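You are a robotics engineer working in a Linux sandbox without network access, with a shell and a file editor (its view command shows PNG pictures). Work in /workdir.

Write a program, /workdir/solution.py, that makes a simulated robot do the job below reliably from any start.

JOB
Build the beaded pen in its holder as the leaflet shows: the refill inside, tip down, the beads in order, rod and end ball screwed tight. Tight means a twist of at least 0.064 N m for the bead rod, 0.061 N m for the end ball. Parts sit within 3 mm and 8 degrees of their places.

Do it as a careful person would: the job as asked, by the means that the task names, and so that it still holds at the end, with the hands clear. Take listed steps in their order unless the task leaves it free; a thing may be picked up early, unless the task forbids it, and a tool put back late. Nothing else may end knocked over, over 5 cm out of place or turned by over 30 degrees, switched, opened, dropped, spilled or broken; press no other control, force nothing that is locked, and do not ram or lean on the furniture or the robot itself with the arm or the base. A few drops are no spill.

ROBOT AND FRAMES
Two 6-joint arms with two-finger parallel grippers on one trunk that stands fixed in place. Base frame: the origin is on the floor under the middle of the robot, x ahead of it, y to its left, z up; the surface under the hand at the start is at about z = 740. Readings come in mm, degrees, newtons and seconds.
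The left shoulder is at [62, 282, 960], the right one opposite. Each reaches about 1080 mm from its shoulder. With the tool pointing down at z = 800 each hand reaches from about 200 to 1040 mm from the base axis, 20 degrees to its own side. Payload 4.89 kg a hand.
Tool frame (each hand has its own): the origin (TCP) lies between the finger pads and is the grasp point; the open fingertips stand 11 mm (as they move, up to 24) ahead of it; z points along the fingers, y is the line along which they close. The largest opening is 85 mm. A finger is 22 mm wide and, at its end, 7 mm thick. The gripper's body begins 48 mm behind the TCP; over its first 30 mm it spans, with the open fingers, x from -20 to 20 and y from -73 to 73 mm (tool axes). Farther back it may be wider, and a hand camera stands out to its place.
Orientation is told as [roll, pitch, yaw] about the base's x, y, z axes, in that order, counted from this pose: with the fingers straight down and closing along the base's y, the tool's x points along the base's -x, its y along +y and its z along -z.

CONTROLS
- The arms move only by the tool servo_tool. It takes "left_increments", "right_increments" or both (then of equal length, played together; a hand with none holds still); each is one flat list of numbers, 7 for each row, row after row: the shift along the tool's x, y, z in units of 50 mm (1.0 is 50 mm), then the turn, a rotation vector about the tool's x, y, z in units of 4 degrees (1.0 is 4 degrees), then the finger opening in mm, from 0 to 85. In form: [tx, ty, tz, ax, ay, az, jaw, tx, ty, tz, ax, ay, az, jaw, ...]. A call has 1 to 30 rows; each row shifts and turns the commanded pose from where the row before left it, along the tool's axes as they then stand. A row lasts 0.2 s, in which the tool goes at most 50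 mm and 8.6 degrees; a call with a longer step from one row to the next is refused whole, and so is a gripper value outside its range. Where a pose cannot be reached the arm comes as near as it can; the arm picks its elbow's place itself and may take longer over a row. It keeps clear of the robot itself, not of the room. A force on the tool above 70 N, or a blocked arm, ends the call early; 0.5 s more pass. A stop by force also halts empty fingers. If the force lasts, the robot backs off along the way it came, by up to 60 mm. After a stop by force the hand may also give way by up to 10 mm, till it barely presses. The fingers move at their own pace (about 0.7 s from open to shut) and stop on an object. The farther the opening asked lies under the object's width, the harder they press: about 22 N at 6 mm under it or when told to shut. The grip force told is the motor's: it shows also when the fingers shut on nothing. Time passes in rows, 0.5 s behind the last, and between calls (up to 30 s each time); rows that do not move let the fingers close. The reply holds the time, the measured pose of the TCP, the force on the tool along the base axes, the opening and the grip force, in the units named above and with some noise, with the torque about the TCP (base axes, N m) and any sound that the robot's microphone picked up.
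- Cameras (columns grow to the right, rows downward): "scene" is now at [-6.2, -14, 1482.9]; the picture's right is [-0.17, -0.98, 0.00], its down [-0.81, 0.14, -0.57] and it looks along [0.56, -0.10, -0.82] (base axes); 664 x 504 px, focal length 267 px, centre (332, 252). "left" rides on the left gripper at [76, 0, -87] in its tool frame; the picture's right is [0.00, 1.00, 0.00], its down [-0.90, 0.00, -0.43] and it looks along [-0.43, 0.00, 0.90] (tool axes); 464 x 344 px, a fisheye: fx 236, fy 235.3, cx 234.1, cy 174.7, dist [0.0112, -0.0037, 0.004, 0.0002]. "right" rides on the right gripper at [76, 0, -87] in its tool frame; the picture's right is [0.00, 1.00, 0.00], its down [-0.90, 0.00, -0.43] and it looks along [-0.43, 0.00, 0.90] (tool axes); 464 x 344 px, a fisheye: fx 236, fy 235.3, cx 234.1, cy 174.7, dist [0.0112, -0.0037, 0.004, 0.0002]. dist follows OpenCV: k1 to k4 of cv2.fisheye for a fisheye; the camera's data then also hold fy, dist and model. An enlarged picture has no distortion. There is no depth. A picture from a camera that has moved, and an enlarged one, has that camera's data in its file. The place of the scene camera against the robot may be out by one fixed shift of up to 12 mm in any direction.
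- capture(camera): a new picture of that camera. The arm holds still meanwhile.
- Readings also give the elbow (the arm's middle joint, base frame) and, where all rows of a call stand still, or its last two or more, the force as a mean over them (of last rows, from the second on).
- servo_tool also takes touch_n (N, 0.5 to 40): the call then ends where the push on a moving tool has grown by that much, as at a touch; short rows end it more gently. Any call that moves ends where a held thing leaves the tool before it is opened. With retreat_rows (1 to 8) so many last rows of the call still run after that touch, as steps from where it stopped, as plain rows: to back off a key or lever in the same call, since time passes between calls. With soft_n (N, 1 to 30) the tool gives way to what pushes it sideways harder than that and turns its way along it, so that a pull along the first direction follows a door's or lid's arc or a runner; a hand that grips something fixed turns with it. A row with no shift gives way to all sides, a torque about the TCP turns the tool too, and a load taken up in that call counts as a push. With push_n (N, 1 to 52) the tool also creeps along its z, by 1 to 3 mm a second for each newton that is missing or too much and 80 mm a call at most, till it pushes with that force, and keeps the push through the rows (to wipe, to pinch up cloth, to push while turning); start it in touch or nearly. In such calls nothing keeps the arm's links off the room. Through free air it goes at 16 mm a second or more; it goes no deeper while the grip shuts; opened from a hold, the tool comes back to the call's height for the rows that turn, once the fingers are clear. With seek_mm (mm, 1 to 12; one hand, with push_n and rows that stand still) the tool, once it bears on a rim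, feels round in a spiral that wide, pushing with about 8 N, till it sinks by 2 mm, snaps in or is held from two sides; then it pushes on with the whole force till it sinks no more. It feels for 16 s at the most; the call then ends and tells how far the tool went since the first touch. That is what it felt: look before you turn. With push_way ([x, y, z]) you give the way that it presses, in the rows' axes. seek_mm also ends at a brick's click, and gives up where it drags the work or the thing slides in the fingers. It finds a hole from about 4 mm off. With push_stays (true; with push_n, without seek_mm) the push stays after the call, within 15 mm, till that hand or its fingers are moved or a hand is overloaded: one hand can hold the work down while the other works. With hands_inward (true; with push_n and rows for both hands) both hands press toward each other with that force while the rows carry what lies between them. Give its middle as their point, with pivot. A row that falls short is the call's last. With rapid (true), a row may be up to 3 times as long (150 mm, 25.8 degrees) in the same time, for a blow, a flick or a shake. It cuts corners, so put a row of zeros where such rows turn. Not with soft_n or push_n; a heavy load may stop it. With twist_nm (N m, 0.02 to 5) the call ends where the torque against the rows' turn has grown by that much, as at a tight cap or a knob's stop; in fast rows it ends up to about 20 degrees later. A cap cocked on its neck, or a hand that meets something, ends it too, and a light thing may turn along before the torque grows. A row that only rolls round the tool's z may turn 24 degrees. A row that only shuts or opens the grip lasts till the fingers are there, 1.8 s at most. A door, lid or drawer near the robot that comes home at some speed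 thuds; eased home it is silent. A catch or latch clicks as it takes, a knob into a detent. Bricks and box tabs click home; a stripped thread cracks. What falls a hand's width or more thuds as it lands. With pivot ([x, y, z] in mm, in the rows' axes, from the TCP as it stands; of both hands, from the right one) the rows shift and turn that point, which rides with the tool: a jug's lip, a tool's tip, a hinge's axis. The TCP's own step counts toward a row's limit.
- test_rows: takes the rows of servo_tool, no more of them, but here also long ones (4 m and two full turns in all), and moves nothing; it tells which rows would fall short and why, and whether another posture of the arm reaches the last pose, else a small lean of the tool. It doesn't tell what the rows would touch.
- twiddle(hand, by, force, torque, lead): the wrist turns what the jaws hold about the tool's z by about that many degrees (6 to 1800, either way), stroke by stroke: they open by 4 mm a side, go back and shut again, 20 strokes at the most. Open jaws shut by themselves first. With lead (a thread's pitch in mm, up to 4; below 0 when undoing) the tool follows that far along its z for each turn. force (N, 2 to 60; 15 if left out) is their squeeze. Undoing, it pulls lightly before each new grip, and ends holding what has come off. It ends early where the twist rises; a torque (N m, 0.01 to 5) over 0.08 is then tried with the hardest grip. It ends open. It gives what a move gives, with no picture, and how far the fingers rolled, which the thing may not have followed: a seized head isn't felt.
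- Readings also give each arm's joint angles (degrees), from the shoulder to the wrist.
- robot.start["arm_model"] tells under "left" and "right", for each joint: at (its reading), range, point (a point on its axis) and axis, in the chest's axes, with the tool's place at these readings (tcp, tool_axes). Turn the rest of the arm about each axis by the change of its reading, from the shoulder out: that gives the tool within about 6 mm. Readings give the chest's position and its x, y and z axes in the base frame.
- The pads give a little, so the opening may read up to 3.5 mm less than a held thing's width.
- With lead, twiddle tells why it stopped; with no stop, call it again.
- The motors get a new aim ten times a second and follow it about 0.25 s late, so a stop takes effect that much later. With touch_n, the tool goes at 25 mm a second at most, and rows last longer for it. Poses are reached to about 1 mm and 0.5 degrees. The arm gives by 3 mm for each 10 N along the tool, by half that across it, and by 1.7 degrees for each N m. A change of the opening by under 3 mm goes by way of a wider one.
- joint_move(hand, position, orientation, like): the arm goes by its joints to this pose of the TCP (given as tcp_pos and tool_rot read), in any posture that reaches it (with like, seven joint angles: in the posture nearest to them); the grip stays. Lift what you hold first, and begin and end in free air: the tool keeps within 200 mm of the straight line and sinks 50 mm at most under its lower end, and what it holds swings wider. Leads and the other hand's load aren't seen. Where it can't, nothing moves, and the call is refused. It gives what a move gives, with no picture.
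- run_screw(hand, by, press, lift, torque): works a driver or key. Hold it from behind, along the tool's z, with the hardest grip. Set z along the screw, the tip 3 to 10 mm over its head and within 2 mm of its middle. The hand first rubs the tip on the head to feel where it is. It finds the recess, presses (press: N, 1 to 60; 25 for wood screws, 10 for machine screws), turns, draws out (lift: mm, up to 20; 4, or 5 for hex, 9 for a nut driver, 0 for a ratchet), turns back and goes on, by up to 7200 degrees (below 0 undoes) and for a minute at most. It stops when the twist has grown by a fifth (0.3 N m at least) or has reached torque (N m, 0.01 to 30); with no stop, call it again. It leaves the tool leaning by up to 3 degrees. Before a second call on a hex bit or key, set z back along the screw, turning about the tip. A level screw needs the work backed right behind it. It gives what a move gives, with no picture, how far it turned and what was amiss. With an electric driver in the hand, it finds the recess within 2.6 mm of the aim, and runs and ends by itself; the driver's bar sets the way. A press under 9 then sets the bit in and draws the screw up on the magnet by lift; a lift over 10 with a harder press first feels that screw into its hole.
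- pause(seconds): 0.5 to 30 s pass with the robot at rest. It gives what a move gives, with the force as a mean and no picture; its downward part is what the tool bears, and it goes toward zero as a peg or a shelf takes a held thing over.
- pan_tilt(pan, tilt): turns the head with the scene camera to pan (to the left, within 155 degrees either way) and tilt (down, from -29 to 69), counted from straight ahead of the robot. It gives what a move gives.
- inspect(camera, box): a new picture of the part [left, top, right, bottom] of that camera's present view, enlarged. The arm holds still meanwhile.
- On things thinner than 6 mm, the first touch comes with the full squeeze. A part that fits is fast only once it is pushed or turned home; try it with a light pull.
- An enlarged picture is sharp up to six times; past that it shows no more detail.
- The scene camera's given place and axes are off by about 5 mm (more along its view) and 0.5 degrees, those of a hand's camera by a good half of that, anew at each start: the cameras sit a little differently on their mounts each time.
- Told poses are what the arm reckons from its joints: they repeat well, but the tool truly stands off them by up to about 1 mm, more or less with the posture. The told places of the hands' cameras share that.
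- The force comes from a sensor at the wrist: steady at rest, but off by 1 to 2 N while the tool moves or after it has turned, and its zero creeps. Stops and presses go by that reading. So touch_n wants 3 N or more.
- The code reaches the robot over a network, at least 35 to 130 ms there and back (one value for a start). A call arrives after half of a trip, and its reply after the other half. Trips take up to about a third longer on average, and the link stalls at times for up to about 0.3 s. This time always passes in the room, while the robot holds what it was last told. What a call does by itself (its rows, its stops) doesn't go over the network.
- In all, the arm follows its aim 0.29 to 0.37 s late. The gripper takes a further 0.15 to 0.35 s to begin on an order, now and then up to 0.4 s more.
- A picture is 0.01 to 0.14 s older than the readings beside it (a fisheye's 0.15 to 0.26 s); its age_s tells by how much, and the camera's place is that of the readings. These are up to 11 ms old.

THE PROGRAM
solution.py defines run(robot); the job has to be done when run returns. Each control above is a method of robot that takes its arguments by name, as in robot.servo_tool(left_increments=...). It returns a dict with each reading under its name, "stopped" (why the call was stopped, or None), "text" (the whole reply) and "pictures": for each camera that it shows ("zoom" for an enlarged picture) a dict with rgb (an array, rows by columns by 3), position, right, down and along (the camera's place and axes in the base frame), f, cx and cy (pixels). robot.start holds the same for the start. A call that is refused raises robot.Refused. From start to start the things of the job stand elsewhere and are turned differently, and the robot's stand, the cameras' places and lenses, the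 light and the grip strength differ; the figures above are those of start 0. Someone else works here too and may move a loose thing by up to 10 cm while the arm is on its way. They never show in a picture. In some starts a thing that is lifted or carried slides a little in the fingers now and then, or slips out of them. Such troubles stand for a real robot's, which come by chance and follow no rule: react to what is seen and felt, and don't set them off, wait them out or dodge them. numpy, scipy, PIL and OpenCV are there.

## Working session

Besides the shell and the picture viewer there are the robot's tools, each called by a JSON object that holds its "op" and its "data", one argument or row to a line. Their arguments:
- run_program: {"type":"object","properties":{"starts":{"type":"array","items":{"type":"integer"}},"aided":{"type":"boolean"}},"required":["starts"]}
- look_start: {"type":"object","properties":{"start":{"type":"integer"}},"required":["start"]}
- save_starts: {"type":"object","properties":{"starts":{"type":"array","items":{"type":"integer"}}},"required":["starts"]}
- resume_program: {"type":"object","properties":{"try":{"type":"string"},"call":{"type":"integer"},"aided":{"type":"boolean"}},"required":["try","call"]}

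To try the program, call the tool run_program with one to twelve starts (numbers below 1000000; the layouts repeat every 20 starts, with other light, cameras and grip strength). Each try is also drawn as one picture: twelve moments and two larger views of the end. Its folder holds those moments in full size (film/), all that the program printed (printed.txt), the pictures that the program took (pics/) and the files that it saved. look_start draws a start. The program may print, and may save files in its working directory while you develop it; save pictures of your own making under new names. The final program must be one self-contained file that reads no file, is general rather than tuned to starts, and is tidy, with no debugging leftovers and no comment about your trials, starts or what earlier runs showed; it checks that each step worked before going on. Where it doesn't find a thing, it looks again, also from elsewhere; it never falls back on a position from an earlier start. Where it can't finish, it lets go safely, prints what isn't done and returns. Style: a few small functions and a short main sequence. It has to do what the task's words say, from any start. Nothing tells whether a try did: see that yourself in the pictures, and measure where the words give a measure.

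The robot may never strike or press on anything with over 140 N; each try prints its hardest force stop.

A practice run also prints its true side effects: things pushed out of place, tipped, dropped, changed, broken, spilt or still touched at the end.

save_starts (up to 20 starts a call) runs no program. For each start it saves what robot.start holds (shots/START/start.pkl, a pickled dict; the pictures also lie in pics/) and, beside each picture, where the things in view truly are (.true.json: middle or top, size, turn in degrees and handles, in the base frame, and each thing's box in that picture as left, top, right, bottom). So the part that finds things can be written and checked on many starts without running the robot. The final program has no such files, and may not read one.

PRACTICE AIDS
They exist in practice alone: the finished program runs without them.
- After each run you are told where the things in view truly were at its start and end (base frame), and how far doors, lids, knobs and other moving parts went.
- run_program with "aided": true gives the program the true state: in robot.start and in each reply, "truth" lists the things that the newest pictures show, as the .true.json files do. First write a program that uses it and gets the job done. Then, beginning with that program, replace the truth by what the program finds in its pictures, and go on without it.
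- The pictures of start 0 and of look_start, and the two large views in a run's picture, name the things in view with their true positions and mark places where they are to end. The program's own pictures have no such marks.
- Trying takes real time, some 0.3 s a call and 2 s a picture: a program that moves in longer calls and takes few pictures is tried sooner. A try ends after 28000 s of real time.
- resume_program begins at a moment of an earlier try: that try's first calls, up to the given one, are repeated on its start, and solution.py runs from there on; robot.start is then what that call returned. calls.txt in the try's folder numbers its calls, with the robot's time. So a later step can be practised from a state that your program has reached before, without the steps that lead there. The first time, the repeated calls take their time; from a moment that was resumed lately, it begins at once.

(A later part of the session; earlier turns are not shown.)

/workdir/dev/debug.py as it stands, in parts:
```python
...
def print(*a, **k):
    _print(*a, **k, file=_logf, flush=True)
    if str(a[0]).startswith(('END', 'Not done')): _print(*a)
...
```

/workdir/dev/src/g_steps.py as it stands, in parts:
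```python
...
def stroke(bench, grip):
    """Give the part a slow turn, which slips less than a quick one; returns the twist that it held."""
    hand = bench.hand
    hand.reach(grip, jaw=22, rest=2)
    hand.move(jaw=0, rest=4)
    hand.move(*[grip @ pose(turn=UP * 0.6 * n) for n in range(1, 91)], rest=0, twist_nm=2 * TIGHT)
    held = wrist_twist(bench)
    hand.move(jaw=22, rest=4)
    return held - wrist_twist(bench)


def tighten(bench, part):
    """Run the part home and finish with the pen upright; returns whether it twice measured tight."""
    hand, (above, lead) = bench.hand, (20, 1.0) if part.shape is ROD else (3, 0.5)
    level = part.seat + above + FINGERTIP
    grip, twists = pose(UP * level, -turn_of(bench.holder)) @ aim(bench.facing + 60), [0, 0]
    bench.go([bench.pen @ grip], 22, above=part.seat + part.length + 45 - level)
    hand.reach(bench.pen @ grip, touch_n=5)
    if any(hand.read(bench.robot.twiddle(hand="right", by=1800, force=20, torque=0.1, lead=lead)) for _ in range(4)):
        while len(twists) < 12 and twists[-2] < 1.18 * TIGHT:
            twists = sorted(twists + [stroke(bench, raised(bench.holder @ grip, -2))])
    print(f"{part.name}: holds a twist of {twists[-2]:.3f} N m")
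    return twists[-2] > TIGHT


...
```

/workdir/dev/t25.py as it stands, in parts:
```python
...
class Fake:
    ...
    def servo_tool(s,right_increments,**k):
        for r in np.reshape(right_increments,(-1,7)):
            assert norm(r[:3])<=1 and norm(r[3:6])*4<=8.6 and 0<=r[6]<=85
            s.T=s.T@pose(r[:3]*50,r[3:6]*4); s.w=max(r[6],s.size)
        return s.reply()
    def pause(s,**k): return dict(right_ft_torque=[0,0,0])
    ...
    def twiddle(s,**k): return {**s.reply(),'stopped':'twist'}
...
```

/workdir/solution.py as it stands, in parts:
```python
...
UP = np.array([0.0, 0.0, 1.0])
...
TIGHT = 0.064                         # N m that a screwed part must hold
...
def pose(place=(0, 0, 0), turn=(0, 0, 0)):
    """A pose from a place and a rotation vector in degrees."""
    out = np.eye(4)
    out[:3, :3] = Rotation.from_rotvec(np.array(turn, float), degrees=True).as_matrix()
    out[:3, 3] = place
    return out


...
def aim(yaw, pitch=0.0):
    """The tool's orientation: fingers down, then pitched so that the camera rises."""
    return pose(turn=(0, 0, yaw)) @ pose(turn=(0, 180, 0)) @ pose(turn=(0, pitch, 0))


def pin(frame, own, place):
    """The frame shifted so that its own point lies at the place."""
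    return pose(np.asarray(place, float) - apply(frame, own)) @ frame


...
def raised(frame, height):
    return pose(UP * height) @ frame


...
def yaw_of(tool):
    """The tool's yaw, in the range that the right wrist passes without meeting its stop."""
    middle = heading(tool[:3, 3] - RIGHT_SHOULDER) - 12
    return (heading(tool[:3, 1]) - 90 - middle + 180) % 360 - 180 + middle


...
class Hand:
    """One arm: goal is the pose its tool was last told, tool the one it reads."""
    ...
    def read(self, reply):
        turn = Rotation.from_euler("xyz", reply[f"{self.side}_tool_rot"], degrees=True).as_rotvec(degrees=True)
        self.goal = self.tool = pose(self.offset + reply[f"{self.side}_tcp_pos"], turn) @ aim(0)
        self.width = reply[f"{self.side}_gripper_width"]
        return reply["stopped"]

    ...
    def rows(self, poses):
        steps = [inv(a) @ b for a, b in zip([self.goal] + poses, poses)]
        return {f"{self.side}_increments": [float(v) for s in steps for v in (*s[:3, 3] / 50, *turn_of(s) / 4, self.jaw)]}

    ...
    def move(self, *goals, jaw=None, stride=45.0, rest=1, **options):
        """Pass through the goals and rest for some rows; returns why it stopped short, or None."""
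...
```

```bash
cd /workdir && python - <<'E'
from PIL import Image
import glob
fs=sorted(glob.glob('runs/044_start23/fit07[12]*'))+sorted(glob.glob('runs/044_start27/fit06[23]*'))
im=Image.new('RGB',(1280,640))
for i,f in enumerate(fs[:8]): im.paste(Image.open(f).convert('RGB').resize((320,320)),(i%4*320,i//4*320))
im.save('/tmp/m23.png')
E
for n in 4 21 31 35; do echo "--- $n"; grep -v cannot runs/044_start$n/log.txt | awk '/tighten end ball/{f=1} f' | cut -c1-200 | head -9; done; for n in 23 27; do echo "--- rod $n";  grep -v cannot runs/044_start$n/log.txt | awk '/tighten bead rod/{f=1} f' | cut -c1-200 | head -16; done
```

```text
--- 4
[330] tighten end ball
    ! 334 None ['fingers rolled: 1130.0', 'strokes: 7'] [565.74 112.3  927.73] F [3.7, -1.7, 3.5] w 19.1
    ! 335 the twist at the wrist rose to the torque asked for ['fingers rolled: 308.0', 'strokes: 4'] [565.94 111.9  927.23] F [2.5, -1.2, 2.4] w 19.1
[335] stroke end ball
    TWIST 0.187
[347] stroke end ball
    TWIST 0.170
end ball: holds a twist of 0.170 N m
    tight True
--- 21
[477] tighten end ball
    ! 481 None ['fingers rolled: 1120.0', 'strokes: 7'] [599.48   5.74 927.47] F [-0.2, -11.0, -5.7] w 18.8
    ! 482 the twist at the wrist rose to the torque asked for ['fingers rolled: 311.0', 'strokes: 4'] [599.58   5.34 926.77] F [-0.2, -7.6, -4.7] w 19.2
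[482] stroke end ball
    ! 485 stopped in row 10 (right hand): the torque grew by the amount asked; the commanded pose is now the measured one [] [599.88   5.44 926.97] F [-0.7, 1.3, 0.4] w 12.8
    TWIST 0.123
[492] stroke end ball
    ! 495 stopped in row 9 (right hand): the torque grew by the amount asked; the commanded pose is now the measured one [] [599.68   5.44 927.27] F [-0.3, 0.0, 1.0] w 12.8
    TWIST 0.127
--- 31
[275] tighten end ball
    ! 279 None ['fingers rolled: 1070.0', 'strokes: 7'] [477.85  79.94 926.03] F [-4.0, 8.8, -1.0] w 19.2
    ! 280 the twist at the wrist rose to the torque asked for ['fingers rolled: 213.0', 'strokes: 4'] [477.55  80.44 926.03] F [-1.1, 3.0, -0.9] w 19.2
[280] stroke end ball
    ! 283 stopped in row 9 (right hand): the torque grew by the amount asked; the commanded pose is now the measured one [] [478.25  80.54 927.23] F [0.2, 0.7, -0.1] w 12.8
    TWIST 0.113
[290] stroke end ball
    ! 293 stopped in row 9 (right hand): the torque grew by the amount asked; the commanded pose is now the measured one [] [478.25  80.84 926.73] F [0.6, 0.8, 0.1] w 12.8
    TWIST 0.120
--- 35
[194] tighten end ball
    ! 198 None ['fingers rolled: 1120.0', 'strokes: 7'] [565.05  41.01 928.03] F [10.9, 6.1, 3.4] w 19.2
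    ! 199 the twist at the wrist rose to the torque asked for ['fingers rolled: 302.0', 'strokes: 5'] [565.15  41.01 927.13] F [7.1, 3.6, 2.4] w 19.6
[199] stroke end ball
    ! 202 stopped in row 12 (right hand): the torque grew by the amount asked; the commanded pose is now the measured one [] [564.95  41.11 927.43] F [0.8, -0.2, 0.2] w 12.4
    TWIST 0.107
[209] stroke end ball
    ! 212 stopped in row 9 (right hand): the torque grew by the amount asked; the commanded pose is now the measured one [] [564.85  41.11 926.83] F [-0.3, 0.0, 0.5] w 12.4
    TWIST 0.110
--- rod 23
[122] tighten bead rod
    ! 126 the twist at the wrist rose to the torque asked for ['fingers rolled: 914.0', 'strokes: 7'] [600.32  77.52 862.7 ] F [-1.1, 1.6, 4.5] w 22.0
[126] stroke bead rod
    ! 129 stopped in row 4 (right hand): the torque grew by the amount asked; the commanded pose is now the measured one [] [600.52  77.32 863.  ] F [-0.4, 0.2, 0.5] w 14.0
    TWIST 0.027
[136] stroke bead rod
    ! 139 stopped in row 4 (right hand): the torque grew by the amount asked; the commanded pose is now the measured one [] [600.92  76.52 862.8 ] F [0.3, 0.1, 0.0] w 14.0
    TWIST 0.020
[146] stroke bead rod
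    ! 149 stopped in row 4 (right hand): the torque grew by the amount asked; the commanded pose is now the measured one [] [600.82  76.52 862.9 ] F [0.4, -0.5, 0.2] w 14.0
    TWIST 0.040
bead rod: holds a twist of 0.027 N m
    tight True
[158] on_pen bead rod
    fit57 on_pen m=0.77 at [600.64  76.85 880.43] tilt 0.2 d [-0.04 -0.12 -0.8 ] [ 0.1  0.2 -0. ]
    tint bead rod True 0.05 [ 0.15 -0.61] [ 0.17 -0.68]
--- rod 27
[125] tighten bead rod
    ! 129 the twist at the wrist rose to the torque asked for ['fingers rolled: 909.0', 'strokes: 7'] [706.06  42.1  863.07] F [3.5, 1.9, 8.0] w 22.0
[129] stroke bead rod
    ! 132 stopped in row 3 (right hand): the torque grew by the amount asked; the commanded pose is now the measured one [] [705.86  42.3  862.87] F [-0.3, 1.5, -0.1] w 14.0
    TWIST 0.010
[139] stroke bead rod
    ! 142 stopped in row 4 (right hand): the torque grew by the amount asked; the commanded pose is now the measured one [] [706.16  42.4  862.87] F [0.5, 0.0, 0.6] w 14.0
    TWIST 0.007
[149] stroke bead rod
    ! 152 stopped in row 4 (right hand): the torque grew by the amount asked; the commanded pose is now the measured one [] [706.06  42.7  862.47] F [0.0, 0.4, 0.1] w 14.0
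    TWIST 0.033
[159] stroke bead rod
    ! 162 stopped in row 4 (right hand): the torque grew by the amount asked; the commanded pose is now the measured one [] [706.06  42.7  862.47] F [0.1, -0.4, -0.2] w 14.0
    TWIST 0.030
bead rod: holds a twist of 0.030 N m
    tight True
```

View /tmp/m23.png

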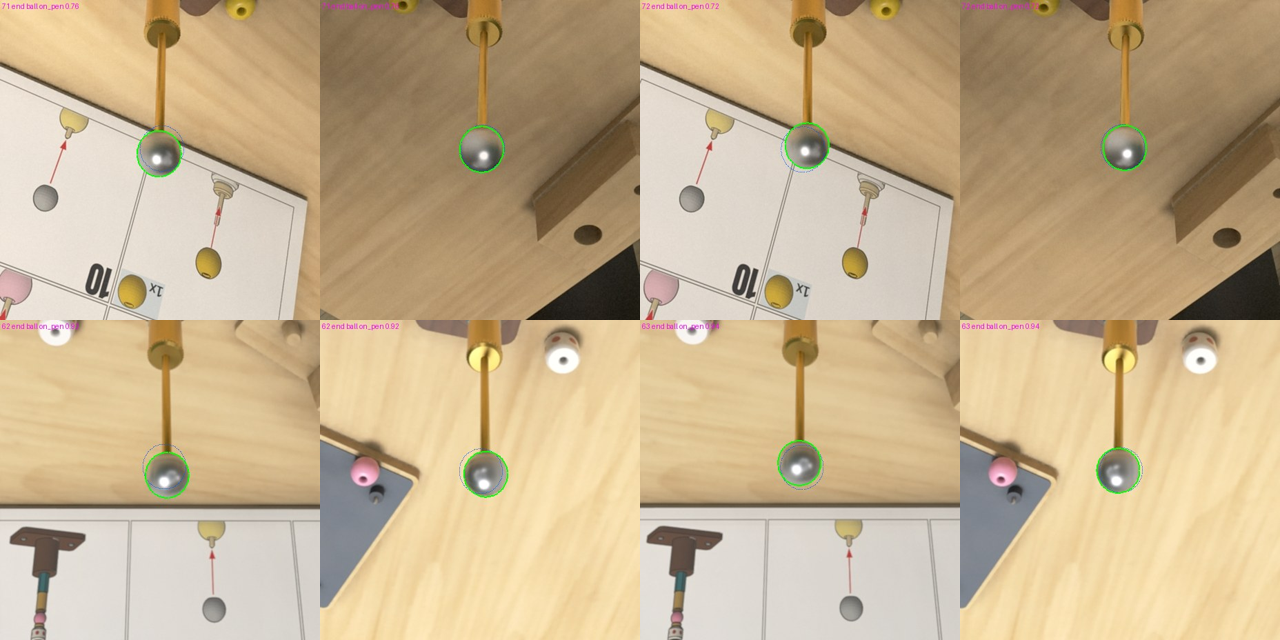

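```bash
cd /workdir && for n in 23 27; do grep "fingers rolled" runs/044_start$n/log.txt | cut -c1-120 | tail -7; done; cat dev/final_043.py > dev/probe_full.py; cat >> dev/probe_full.py <<'E'


def run(robot):
    hand = Hand(robot, "right"); hand.jaw = 22
    base = hand.tool.copy()
    base = pin(aim(yaw_of(base)), (0, 0, 0), base[:3, 3])
    print('start', base[:3, 3].round(1), round(yaw_of(base)))
    def tq(n=2):
        rs = [robot.pause(seconds=0.5) for _ in range(n)]
        return np.mean([r["right_ft_torque"][2] for r in rs]), rs[-1]
    def trial(name, step, rows, shift=(0, 0, 0), yaw=0, jaw=0):
        g = base @ pose(shift) @ pose(turn=UP * yaw)
        hand.move(g, jaw=22, rest=2); z0, _ = tq()
        hand.move(jaw=jaw, rest=5); z1, r1 = tq(1)
        poses = [g @ pose(turn=UP * step * n) for n in range(1, rows + 1)]
        r = robot.servo_tool(**hand.rows(poses)); hand.read(r)
        a, ra = tq(1); b, _ = tq(2)
        hand.move(jaw=22, rest=4); z2, _ = tq()
        print('%-10s w %.1f N %.0f F %s | shut %.0f end %.0f then %.0f %.0f open %.0f' % (name, ra['right_gripper_width'], ra['right_finger_force'], ra['right_force'], 1000 * (z1 - z0), 1000 * (r['right_ft_torque'][2] - z0), 1000 * (a - z0), 1000 * (b - z0), 1000 * (z2 - z0)), r['stopped'] or '')
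    trial('slow', 0.6, 30); trial('mid', 2, 20); trial('fast', 7, 8)
    for z in (-2, -1, 2, 4): trial('z%+d' % z, 1, 25, (0, 0, z))
    for x in (-4, 4): trial('x%+d' % x, 1, 25, (x, 0, 0))
    for y in (-1, 1): trial('y%+d' % y, 1, 25, (0, y, 0))
    trial('yaw-60', 1, 25, yaw=-60); trial('yaw+30', 1, 25, yaw=30)
    trial('jaw6', 1, 25, jaw=6)
    hand.move(base, jaw=22, rest=2)
    for force, torque in ((20, 0.1), (60, 0.1), (20, 0.14)):
        r = robot.twiddle(hand="right", by=300, force=force, torque=torque, lead=0.5); hand.read(r)
        print(force, torque, r['stopped'], [l for l in r['text'].split('\n') if l.startswith(('heard', 'fingers', 'strokes'))])
        hand.move(base, jaw=22, rest=2)
    trial('slow', 0.6, 30)
    trial('back', -0.6, 30); trial('back', -0.6, 30)
E
cp dev/probe_full.py solution.py; python -c "import solution"
```

```text
    ! 258 None ['fingers rolled: 1140.0', 'strokes: 7'] [601.34  76.46 928.47] F [-1.6, 1.9, 5.0] w 19.6
    ! 259 the twist at the wrist rose to the torque asked for ['fingers rolled: 145.0', 'strokes: 3'] [601.34  76.16 927
    ! 391 the twist at the wrist rose to the torque asked for ['fingers rolled: 28.0', 'strokes: 2'] [600.58  77.04 930.
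    ! 523 the twist at the wrist rose to the torque asked for ['fingers rolled: 20.0', 'strokes: 2'] [600.93  76.86 930.
    ! 655 the twist at the wrist rose to the torque asked for ['fingers rolled: 28.0', 'strokes: 2'] [600.64  76.48 930.
    ! 787 the twist at the wrist rose to the torque asked for ['fingers rolled: 32.0', 'strokes: 2'] [600.3   76.62 930.
    ! 919 the twist at the wrist rose to the torque asked for ['fingers rolled: 26.0', 'strokes: 2'] [600.79  76.61 930.
    ! 349 the twist at the wrist rose to the torque asked for ['fingers rolled: 26.0', 'strokes: 2'] [706.07  42.22 930.
    ! 481 the twist at the wrist rose to the torque asked for ['fingers rolled: 30.0', 'strokes: 2'] [705.94  42.94 930.
    ! 613 the twist at the wrist rose to the torque asked for ['fingers rolled: 29.0', 'strokes: 2'] [706.38  42.83 928.
    ! 745 the twist at the wrist rose to the torque asked for ['fingers rolled: 29.0', 'strokes: 2'] [706.07  41.98 928.
    ! 877 the twist at the wrist rose to the torque asked for ['fingers rolled: 30.0', 'strokes: 2'] [706.46  42.31 930.
    ! 1009 the twist at the wrist rose to the torque asked for ['fingers rolled: 29.0', 'strokes: 2'] [706.11  42.1  929
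    ! 1141 the twist at the wrist rose to the torque asked for ['fingers rolled: 35.0', 'strokes: 2'] [706.32  41.73 930
```

{"op": "resume_program", "data": {
  "try": "044_start23",
  "call": 259,
  "aided": true
}}

```text
start 23: the program crashed; ended at 532 s after 0 calls; force stops 0; side effects: none; picture: runs/045_start23/film.png
truly, at the start (base frame, mm): pen barrel middle [413.0, 25.0, 785.0], turned -41.0 degrees; ink refill middle [449.0, -4.0, 785.0], turned -41.0 degrees; pink bead middle [800.0, -131.0, 747.0], turned -124.0 degrees; gold spacer middle [610.0, -29.0, 757.0], turned -62.0 degrees; dotted bead middle [832.0, -100.0, 748.0], turned 105.0 degrees; gold spacer middle [698.0, -89.0, 757.0], turned -62.0 degrees; yellow bead middle [561.0, 123.0, 747.0], turned -140.0 degrees; bead rod middle [483.0, -35.0, 790.0], turned -41.0 degrees; end ball middle [632.0, -70.0, 760.0], turned -62.0 degrees; purple bead middle [653.0, -112.0, 761.0], turned -62.0 degrees; beaded pen leaflet middle [748.0, 241.0, 873.0], turned -32.0 degrees; green tape middle [823.0, -301.0, 749.0], turned -155.0 degrees; pen parts rack middle [447.0, -4.0, 758.0], turned -41.0 degrees; green bead middle [654.0, -6.0, 761.0], turned -62.0 degrees; eraser middle [876.0, -248.0, 748.0], turned -37.0 degrees; bead board middle [676.0, -47.0, 749.0], turned -62.0 degrees
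truly, at the end (base frame, mm): pen barrel middle [600.0, 77.0, 787.0], turned -50.0 degrees; ink refill middle [600.0, 77.0, 800.0], turned -42.0 degrees; pink bead middle [800.0, -131.0, 747.0], turned -124.0 degrees; gold spacer middle [610.0, -29.0, 757.0], turned -62.0 degrees; dotted bead middle [832.0, -100.0, 748.0], turned 105.0 degrees; yellow bead middle [561.0, 123.0, 747.0], turned -140.0 degrees; bead rod middle [600.0, 77.0, 864.0], turned -2.0 degrees; end ball middle [600.0, 77.0, 908.0], turned -16.0 degrees; green bead middle [654.0, -6.0, 761.0], turned -62.0 degrees; bead board middle [676.0, -47.0, 749.0], turned -62.0 degrees; beaded pen leaflet middle [748.0, 241.0, 873.0], turned -32.0 degrees; pen parts rack middle [448.0, -4.0, 758.0], turned -41.0 degrees; purple bead middle [653.0, -112.0, 761.0], turned -62.0 degrees
truly, parts that move: club box left front ear turns from 90 (shut) to 0 (open) degrees: -0 at the start, -0 to -0 on the way, -0 at the end; club box left side turns from 90 (shut) to 0 (open) degrees: 0 at the start, 0 to 0 on the way, 0 at the end
Traceback (most recent call last):
  File "solution.py", line 1221, in run
    hand = Hand(robot, "right"); hand.jaw = 22
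  File "solution.py", line 454, in __init__
    self.lens = robot.start["pictures"][side]
                ~~~~~~~~~~~~~~~~~~~~~~~^^^^^^
KeyError: 'right'
```

```bash
cd /workdir && cp dev/final_043.py solution.py
```

```text
(no output)
```

```bash
cd /workdir && sed -i 's/^    hand = Hand(robot, "right"); hand.jaw = 22/    hand = Hand.__new__(Hand); hand.robot, hand.side, hand.jaw, hand.offset = robot, "right", 22, np.zeros(3); hand.read(robot.start)/' dev/probe_full.py && cp dev/probe_full.py solution.py && python - <<'E'
import solution, numpy as np
R={'right_tool_rot':[0,0,100.],'right_tcp_pos':[601.3,76.1,928.],'right_gripper_width':19.,'stopped':None,'right_ft_torque':[0,0,0.],'right_finger_force':0,'right_force':[0,0,0],'text':''}
class Rb:
    start=R
    def __getattr__(s,n): return lambda **k: R
solution.run(Rb())
E
```

```text
start [601.3  76.1 928. ] 100
slow       w 19.0 N 0 F [0, 0, 0] | shut 0 end 0 then 0 0 open 0 
mid        w 19.0 N 0 F [0, 0, 0] | shut 0 end 0 then 0 0 open 0 
fast       w 19.0 N 0 F [0, 0, 0] | shut 0 end 0 then 0 0 open 0 
z-2        w 19.0 N 0 F [0, 0, 0] | shut 0 end 0 then 0 0 open 0 
z-1        w 19.0 N 0 F [0, 0, 0] | shut 0 end 0 then 0 0 open 0 
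z+2        w 19.0 N 0 F [0, 0, 0] | shut 0 end 0 then 0 0 open 0 
z+4        w 19.0 N 0 F [0, 0, 0] | shut 0 end 0 then 0 0 open 0 
x-4        w 19.0 N 0 F [0, 0, 0] | shut 0 end 0 then 0 0 open 0 
x+4        w 19.0 N 0 F [0, 0, 0] | shut 0 end 0 then 0 0 open 0 
y-1        w 19.0 N 0 F [0, 0, 0] | shut 0 end 0 then 0 0 open 0 
y+1        w 19.0 N 0 F [0, 0, 0] | shut 0 end 0 then 0 0 open 0 
yaw-60     w 19.0 N 0 F [0, 0, 0] | shut 0 end 0 then 0 0 open 0 
yaw+30     w 19.0 N 0 F [0, 0, 0] | shut 0 end 0 then 0 0 open 0 
jaw6       w 19.0 N 0 F [0, 0, 0] | shut 0 end 0 then 0 0 open 0 
20 0.1 None []
60 0.1 None []
20 0.14 None []
slow       w 19.0 N 0 F [0, 0, 0] | shut 0 end 0 then 0 0 open 0 
back       w 19.0 N 0 F [0, 0, 0] | shut 0 end 0 then 0 0 open 0 
back       w 19.0 N 0 F [0, 0, 0] | shut 0 end 0 then 0 0 open 0 
```

{"op": "resume_program", "data": {
  "try": "044_start23",
  "call": 259,
  "aided": true
}}

```text
start 23: the program ran to its end; ended at 986 s after 211 calls; force stops 0; side effects: none; picture: runs/046_start23/film.png
truly, at the start (base frame, mm): pen barrel middle [413.0, 25.0, 785.0], turned -41.0 degrees; ink refill middle [449.0, -4.0, 785.0], turned -41.0 degrees; pink bead middle [800.0, -131.0, 747.0], turned -124.0 degrees; gold spacer middle [610.0, -29.0, 757.0], turned -62.0 degrees; dotted bead middle [832.0, -100.0, 748.0], turned 105.0 degrees; gold spacer middle [698.0, -89.0, 757.0], turned -62.0 degrees; yellow bead middle [561.0, 123.0, 747.0], turned -140.0 degrees; bead rod middle [483.0, -35.0, 790.0], turned -41.0 degrees; end ball middle [632.0, -70.0, 760.0], turned -62.0 degrees; purple bead middle [653.0, -112.0, 761.0], turned -62.0 degrees; beaded pen leaflet middle [748.0, 241.0, 873.0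], turned -32.0 degrees; green tape middle [823.0, -301.0, 749.0], turned -155.0 degrees; pen parts rack middle [447.0, -4.0, 758.0], turned -41.0 degrees; green bead middle [654.0, -6.0, 761.0], turned -62.0 degrees; eraser middle [876.0, -248.0, 748.0], turned -37.0 degrees; bead board middle [676.0, -47.0, 749.0], turned -62.0 degrees
truly, at the end (base frame, mm): pen barrel middle [600.0, 77.0, 787.0], turned -40.0 degrees; pink bead middle [800.0, -131.0, 747.0], turned -124.0 degrees; gold spacer middle [610.0, -29.0, 757.0], turned -62.0 degrees; dotted bead middle [832.0, -100.0, 748.0], turned 105.0 degrees; gold spacer middle [698.0, -89.0, 757.0], turned -62.0 degrees; yellow bead middle [561.0, 123.0, 747.0], turned -140.0 degrees; bead rod middle [600.0, 77.0, 864.0], turned 8.0 degrees; end ball middle [600.0, 77.0, 908.0], turned 10.0 degrees; bead board middle [676.0, -47.0, 749.0], turned -62.0 degrees; beaded pen leaflet middle [748.0, 241.0, 873.0], turned -32.0 degrees; pen parts rack middle [448.0, -4.0, 758.0], turned -41.0 degrees
start [601.2  76.5 928. ] -69
slow       w 12.8 N 25 F [-2.2, 1.2, 5.2] | shut 0 end 50 then 50 50 open -10 
mid        w 12.8 N 24 F [-1.7, 2.0, 5.1] | shut -20 end 60 then 70 60 open -20 
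fast       w 12.4 N 24 F [-2.5, 2.4, 4.8] | shut 15 end 35 then 35 40 open -30 
z-2        w 12.0 N 25 F [-3.2, 1.4, 7.4] | shut 0 end 110 then 90 85 open 5 
z-1        w 12.4 N 25 F [-3.7, 1.5, 7.5] | shut 15 end 85 then 85 85 open -5 
z+2        w 12.4 N 24 F [-3.2, 1.7, 4.6] | shut 0 end 100 then 70 75 open -15 
z+4        w 12.4 N 25 F [-3.7, 1.6, 4.3] | shut 5 end 75 then 85 85 open -15 
x-4        w 12.4 N 25 F [-3.7, 1.7, 4.8] | shut 0 end 120 then 120 110 open 0 
x+4        w 12.4 N 25 F [-0.9, 2.5, 4.7] | shut 0 end 100 then 100 95 open -10 
y-1        w 12.4 N 24 F [-1.4, 3.1, 4.5] | shut 0 end 80 then 80 75 open -25 
y+1        w 12.4 N 25 F [-4.1, 1.0, 4.2] | shut -5 end 105 then 95 85 open -5 
yaw-60     w 12.4 N 25 F [-1.3, 1.4, 2.7] | shut 15 end 115 then 105 105 open 0 
yaw+30     w 12.4 N 25 F [-3.7, 2.2, 4.9] | shut -10 end 40 then 50 50 open -35 
jaw6       w 12.4 N 19 F [-2.7, 1.5, 4.3] | shut 10 end 70 then 60 55 open -20 
20 0.1 the twist at the wrist rose to the torque asked for ['fingers rolled: 12.0', 'strokes: 2']
60 0.1 the twist at the wrist rose to the torque asked for ['fingers rolled: 12.0', 'strokes: 2']
20 0.14 the twist at the wrist rose to the torque asked for ['fingers rolled: 248.0', 'strokes: 7']
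slow       w 12.8 N 24 F [-3.0, 1.1, 4.1] | shut -10 end 60 then 60 55 open -15 
back       w 12.8 N 25 F [-1.5, 1.9, 3.6] | shut -10 end -80 then -80 -75 open 10 
back       w 12.8 N 25 F [-2.1, 1.6, 5.4] | shut -5 end -45 then -45 -50 open 5
```

```bash
cd /workdir && cp dev/final_043.py solution.py
```

```text
(no output)
```

```bash
cd /workdir && cat > dev/tmp.py <<'E'
from dev.ed import *
sub('g_steps.py',
'''    """Give the part a slow turn, which slips less than a quick one; returns the twist that it held."""
''',
'''    """Give the part a short, slow turn; returns the twist that it held."""
''',
"""pose(turn=UP * 0.6 * n) for n in range(1, 91)]""", """pose(turn=UP * n) for n in range(1, 26)]""",
"""        while len(twists) < 12 and twists[-2] < 1.18 * TIGHT:
            twists = sorted(twists + [stroke(bench, raised(bench.holder @ grip, -2))])
""",
"""        for n in range(10):                           # the pads hold better in some grips than in others
            twists = sorted(twists + [stroke(bench, bench.holder @ grip @ pose(UP * (2 - n % 2), UP * 11 * n))])
            if twists[-2] > 1.18 * TIGHT:
                break
""")
E
python -m dev.tmp && dev/build.sh && timeout 100 python -m dev.t30 2>&1 | tail -4; dev/build.sh final && cp solution.py dev/final_047.py && diff dev/final_043.py solution.py; python -m pyflakes solution.py 2>&1 | head
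```

```text
1322 solution.py
False [[ -0.82   0.57  -0.   635.59]
 [  0.57   0.82   0.    41.76]
 [  0.     0.    -1.   928.37]
 [  0.     0.     0.     1.  ]]
1230 solution.py
7c7
< from contextlib import suppress
---
> from contextlib import contextmanager, suppress
35a36,44
> @contextmanager
> def reported(part):
>     """Tell of a trouble with the part, and go on."""
>     try:
>         yield
>     except Trouble as trouble:
>         print(f"{part.name}: {trouble}")
> 
> 
896c905,906
<     if match > FOUND and bench.shows(views, apply(frame, UP * part.mark), part) and (shape is ROUND or frame[2, 3] < bench.table + 11):
---
>     pegged = shape is BALL and abs(frame[2, 3] - bench.table - part.kept) < 3          # so its hole is down
>     if match > FOUND and not pegged and bench.shows(views, apply(frame, UP * part.mark), part):
1137c1147
<     with suppress(Trouble):
---
>     with reported(part):
1168c1178
<     """Give the part a slow turn, which slips less than a quick one; returns the twist that it held."""
---
>     """Give the part a short, slow turn; returns the twist that it held."""
1172c1182
<     hand.move(*[grip @ pose(turn=UP * 0.6 * n) for n in range(1, 91)], rest=0, twist_nm=2 * TIGHT)
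---
>     hand.move(*[grip @ pose(turn=UP * n) for n in range(1, 26)], rest=0, twist_nm=2 * TIGHT)
1186,1187c1196,1200
<         while len(twists) < 12 and twists[-2] < 1.18 * TIGHT:
<             twists = sorted(twists + [stroke(bench, raised(bench.holder @ grip, -2))])
---
>         for n in range(10):                           # the pads hold better in some grips than in others
>             twists = sorted(twists + [stroke(bench, bench.holder @ grip @ pose(UP * (2 - n % 2), UP * 11 * n))])
>             if twists[-2] > 1.18 * TIGHT:
>                 break
>     print(f"{part.name}: holds a twist of {twists[-2]:.3f} N m")
1196c1209
<         with suppress(Trouble):
---
>         with reported(part):
1202c1215
<         with suppress(Trouble):
---
>         with reported(part):
python3.13: No module named pyflakes
```

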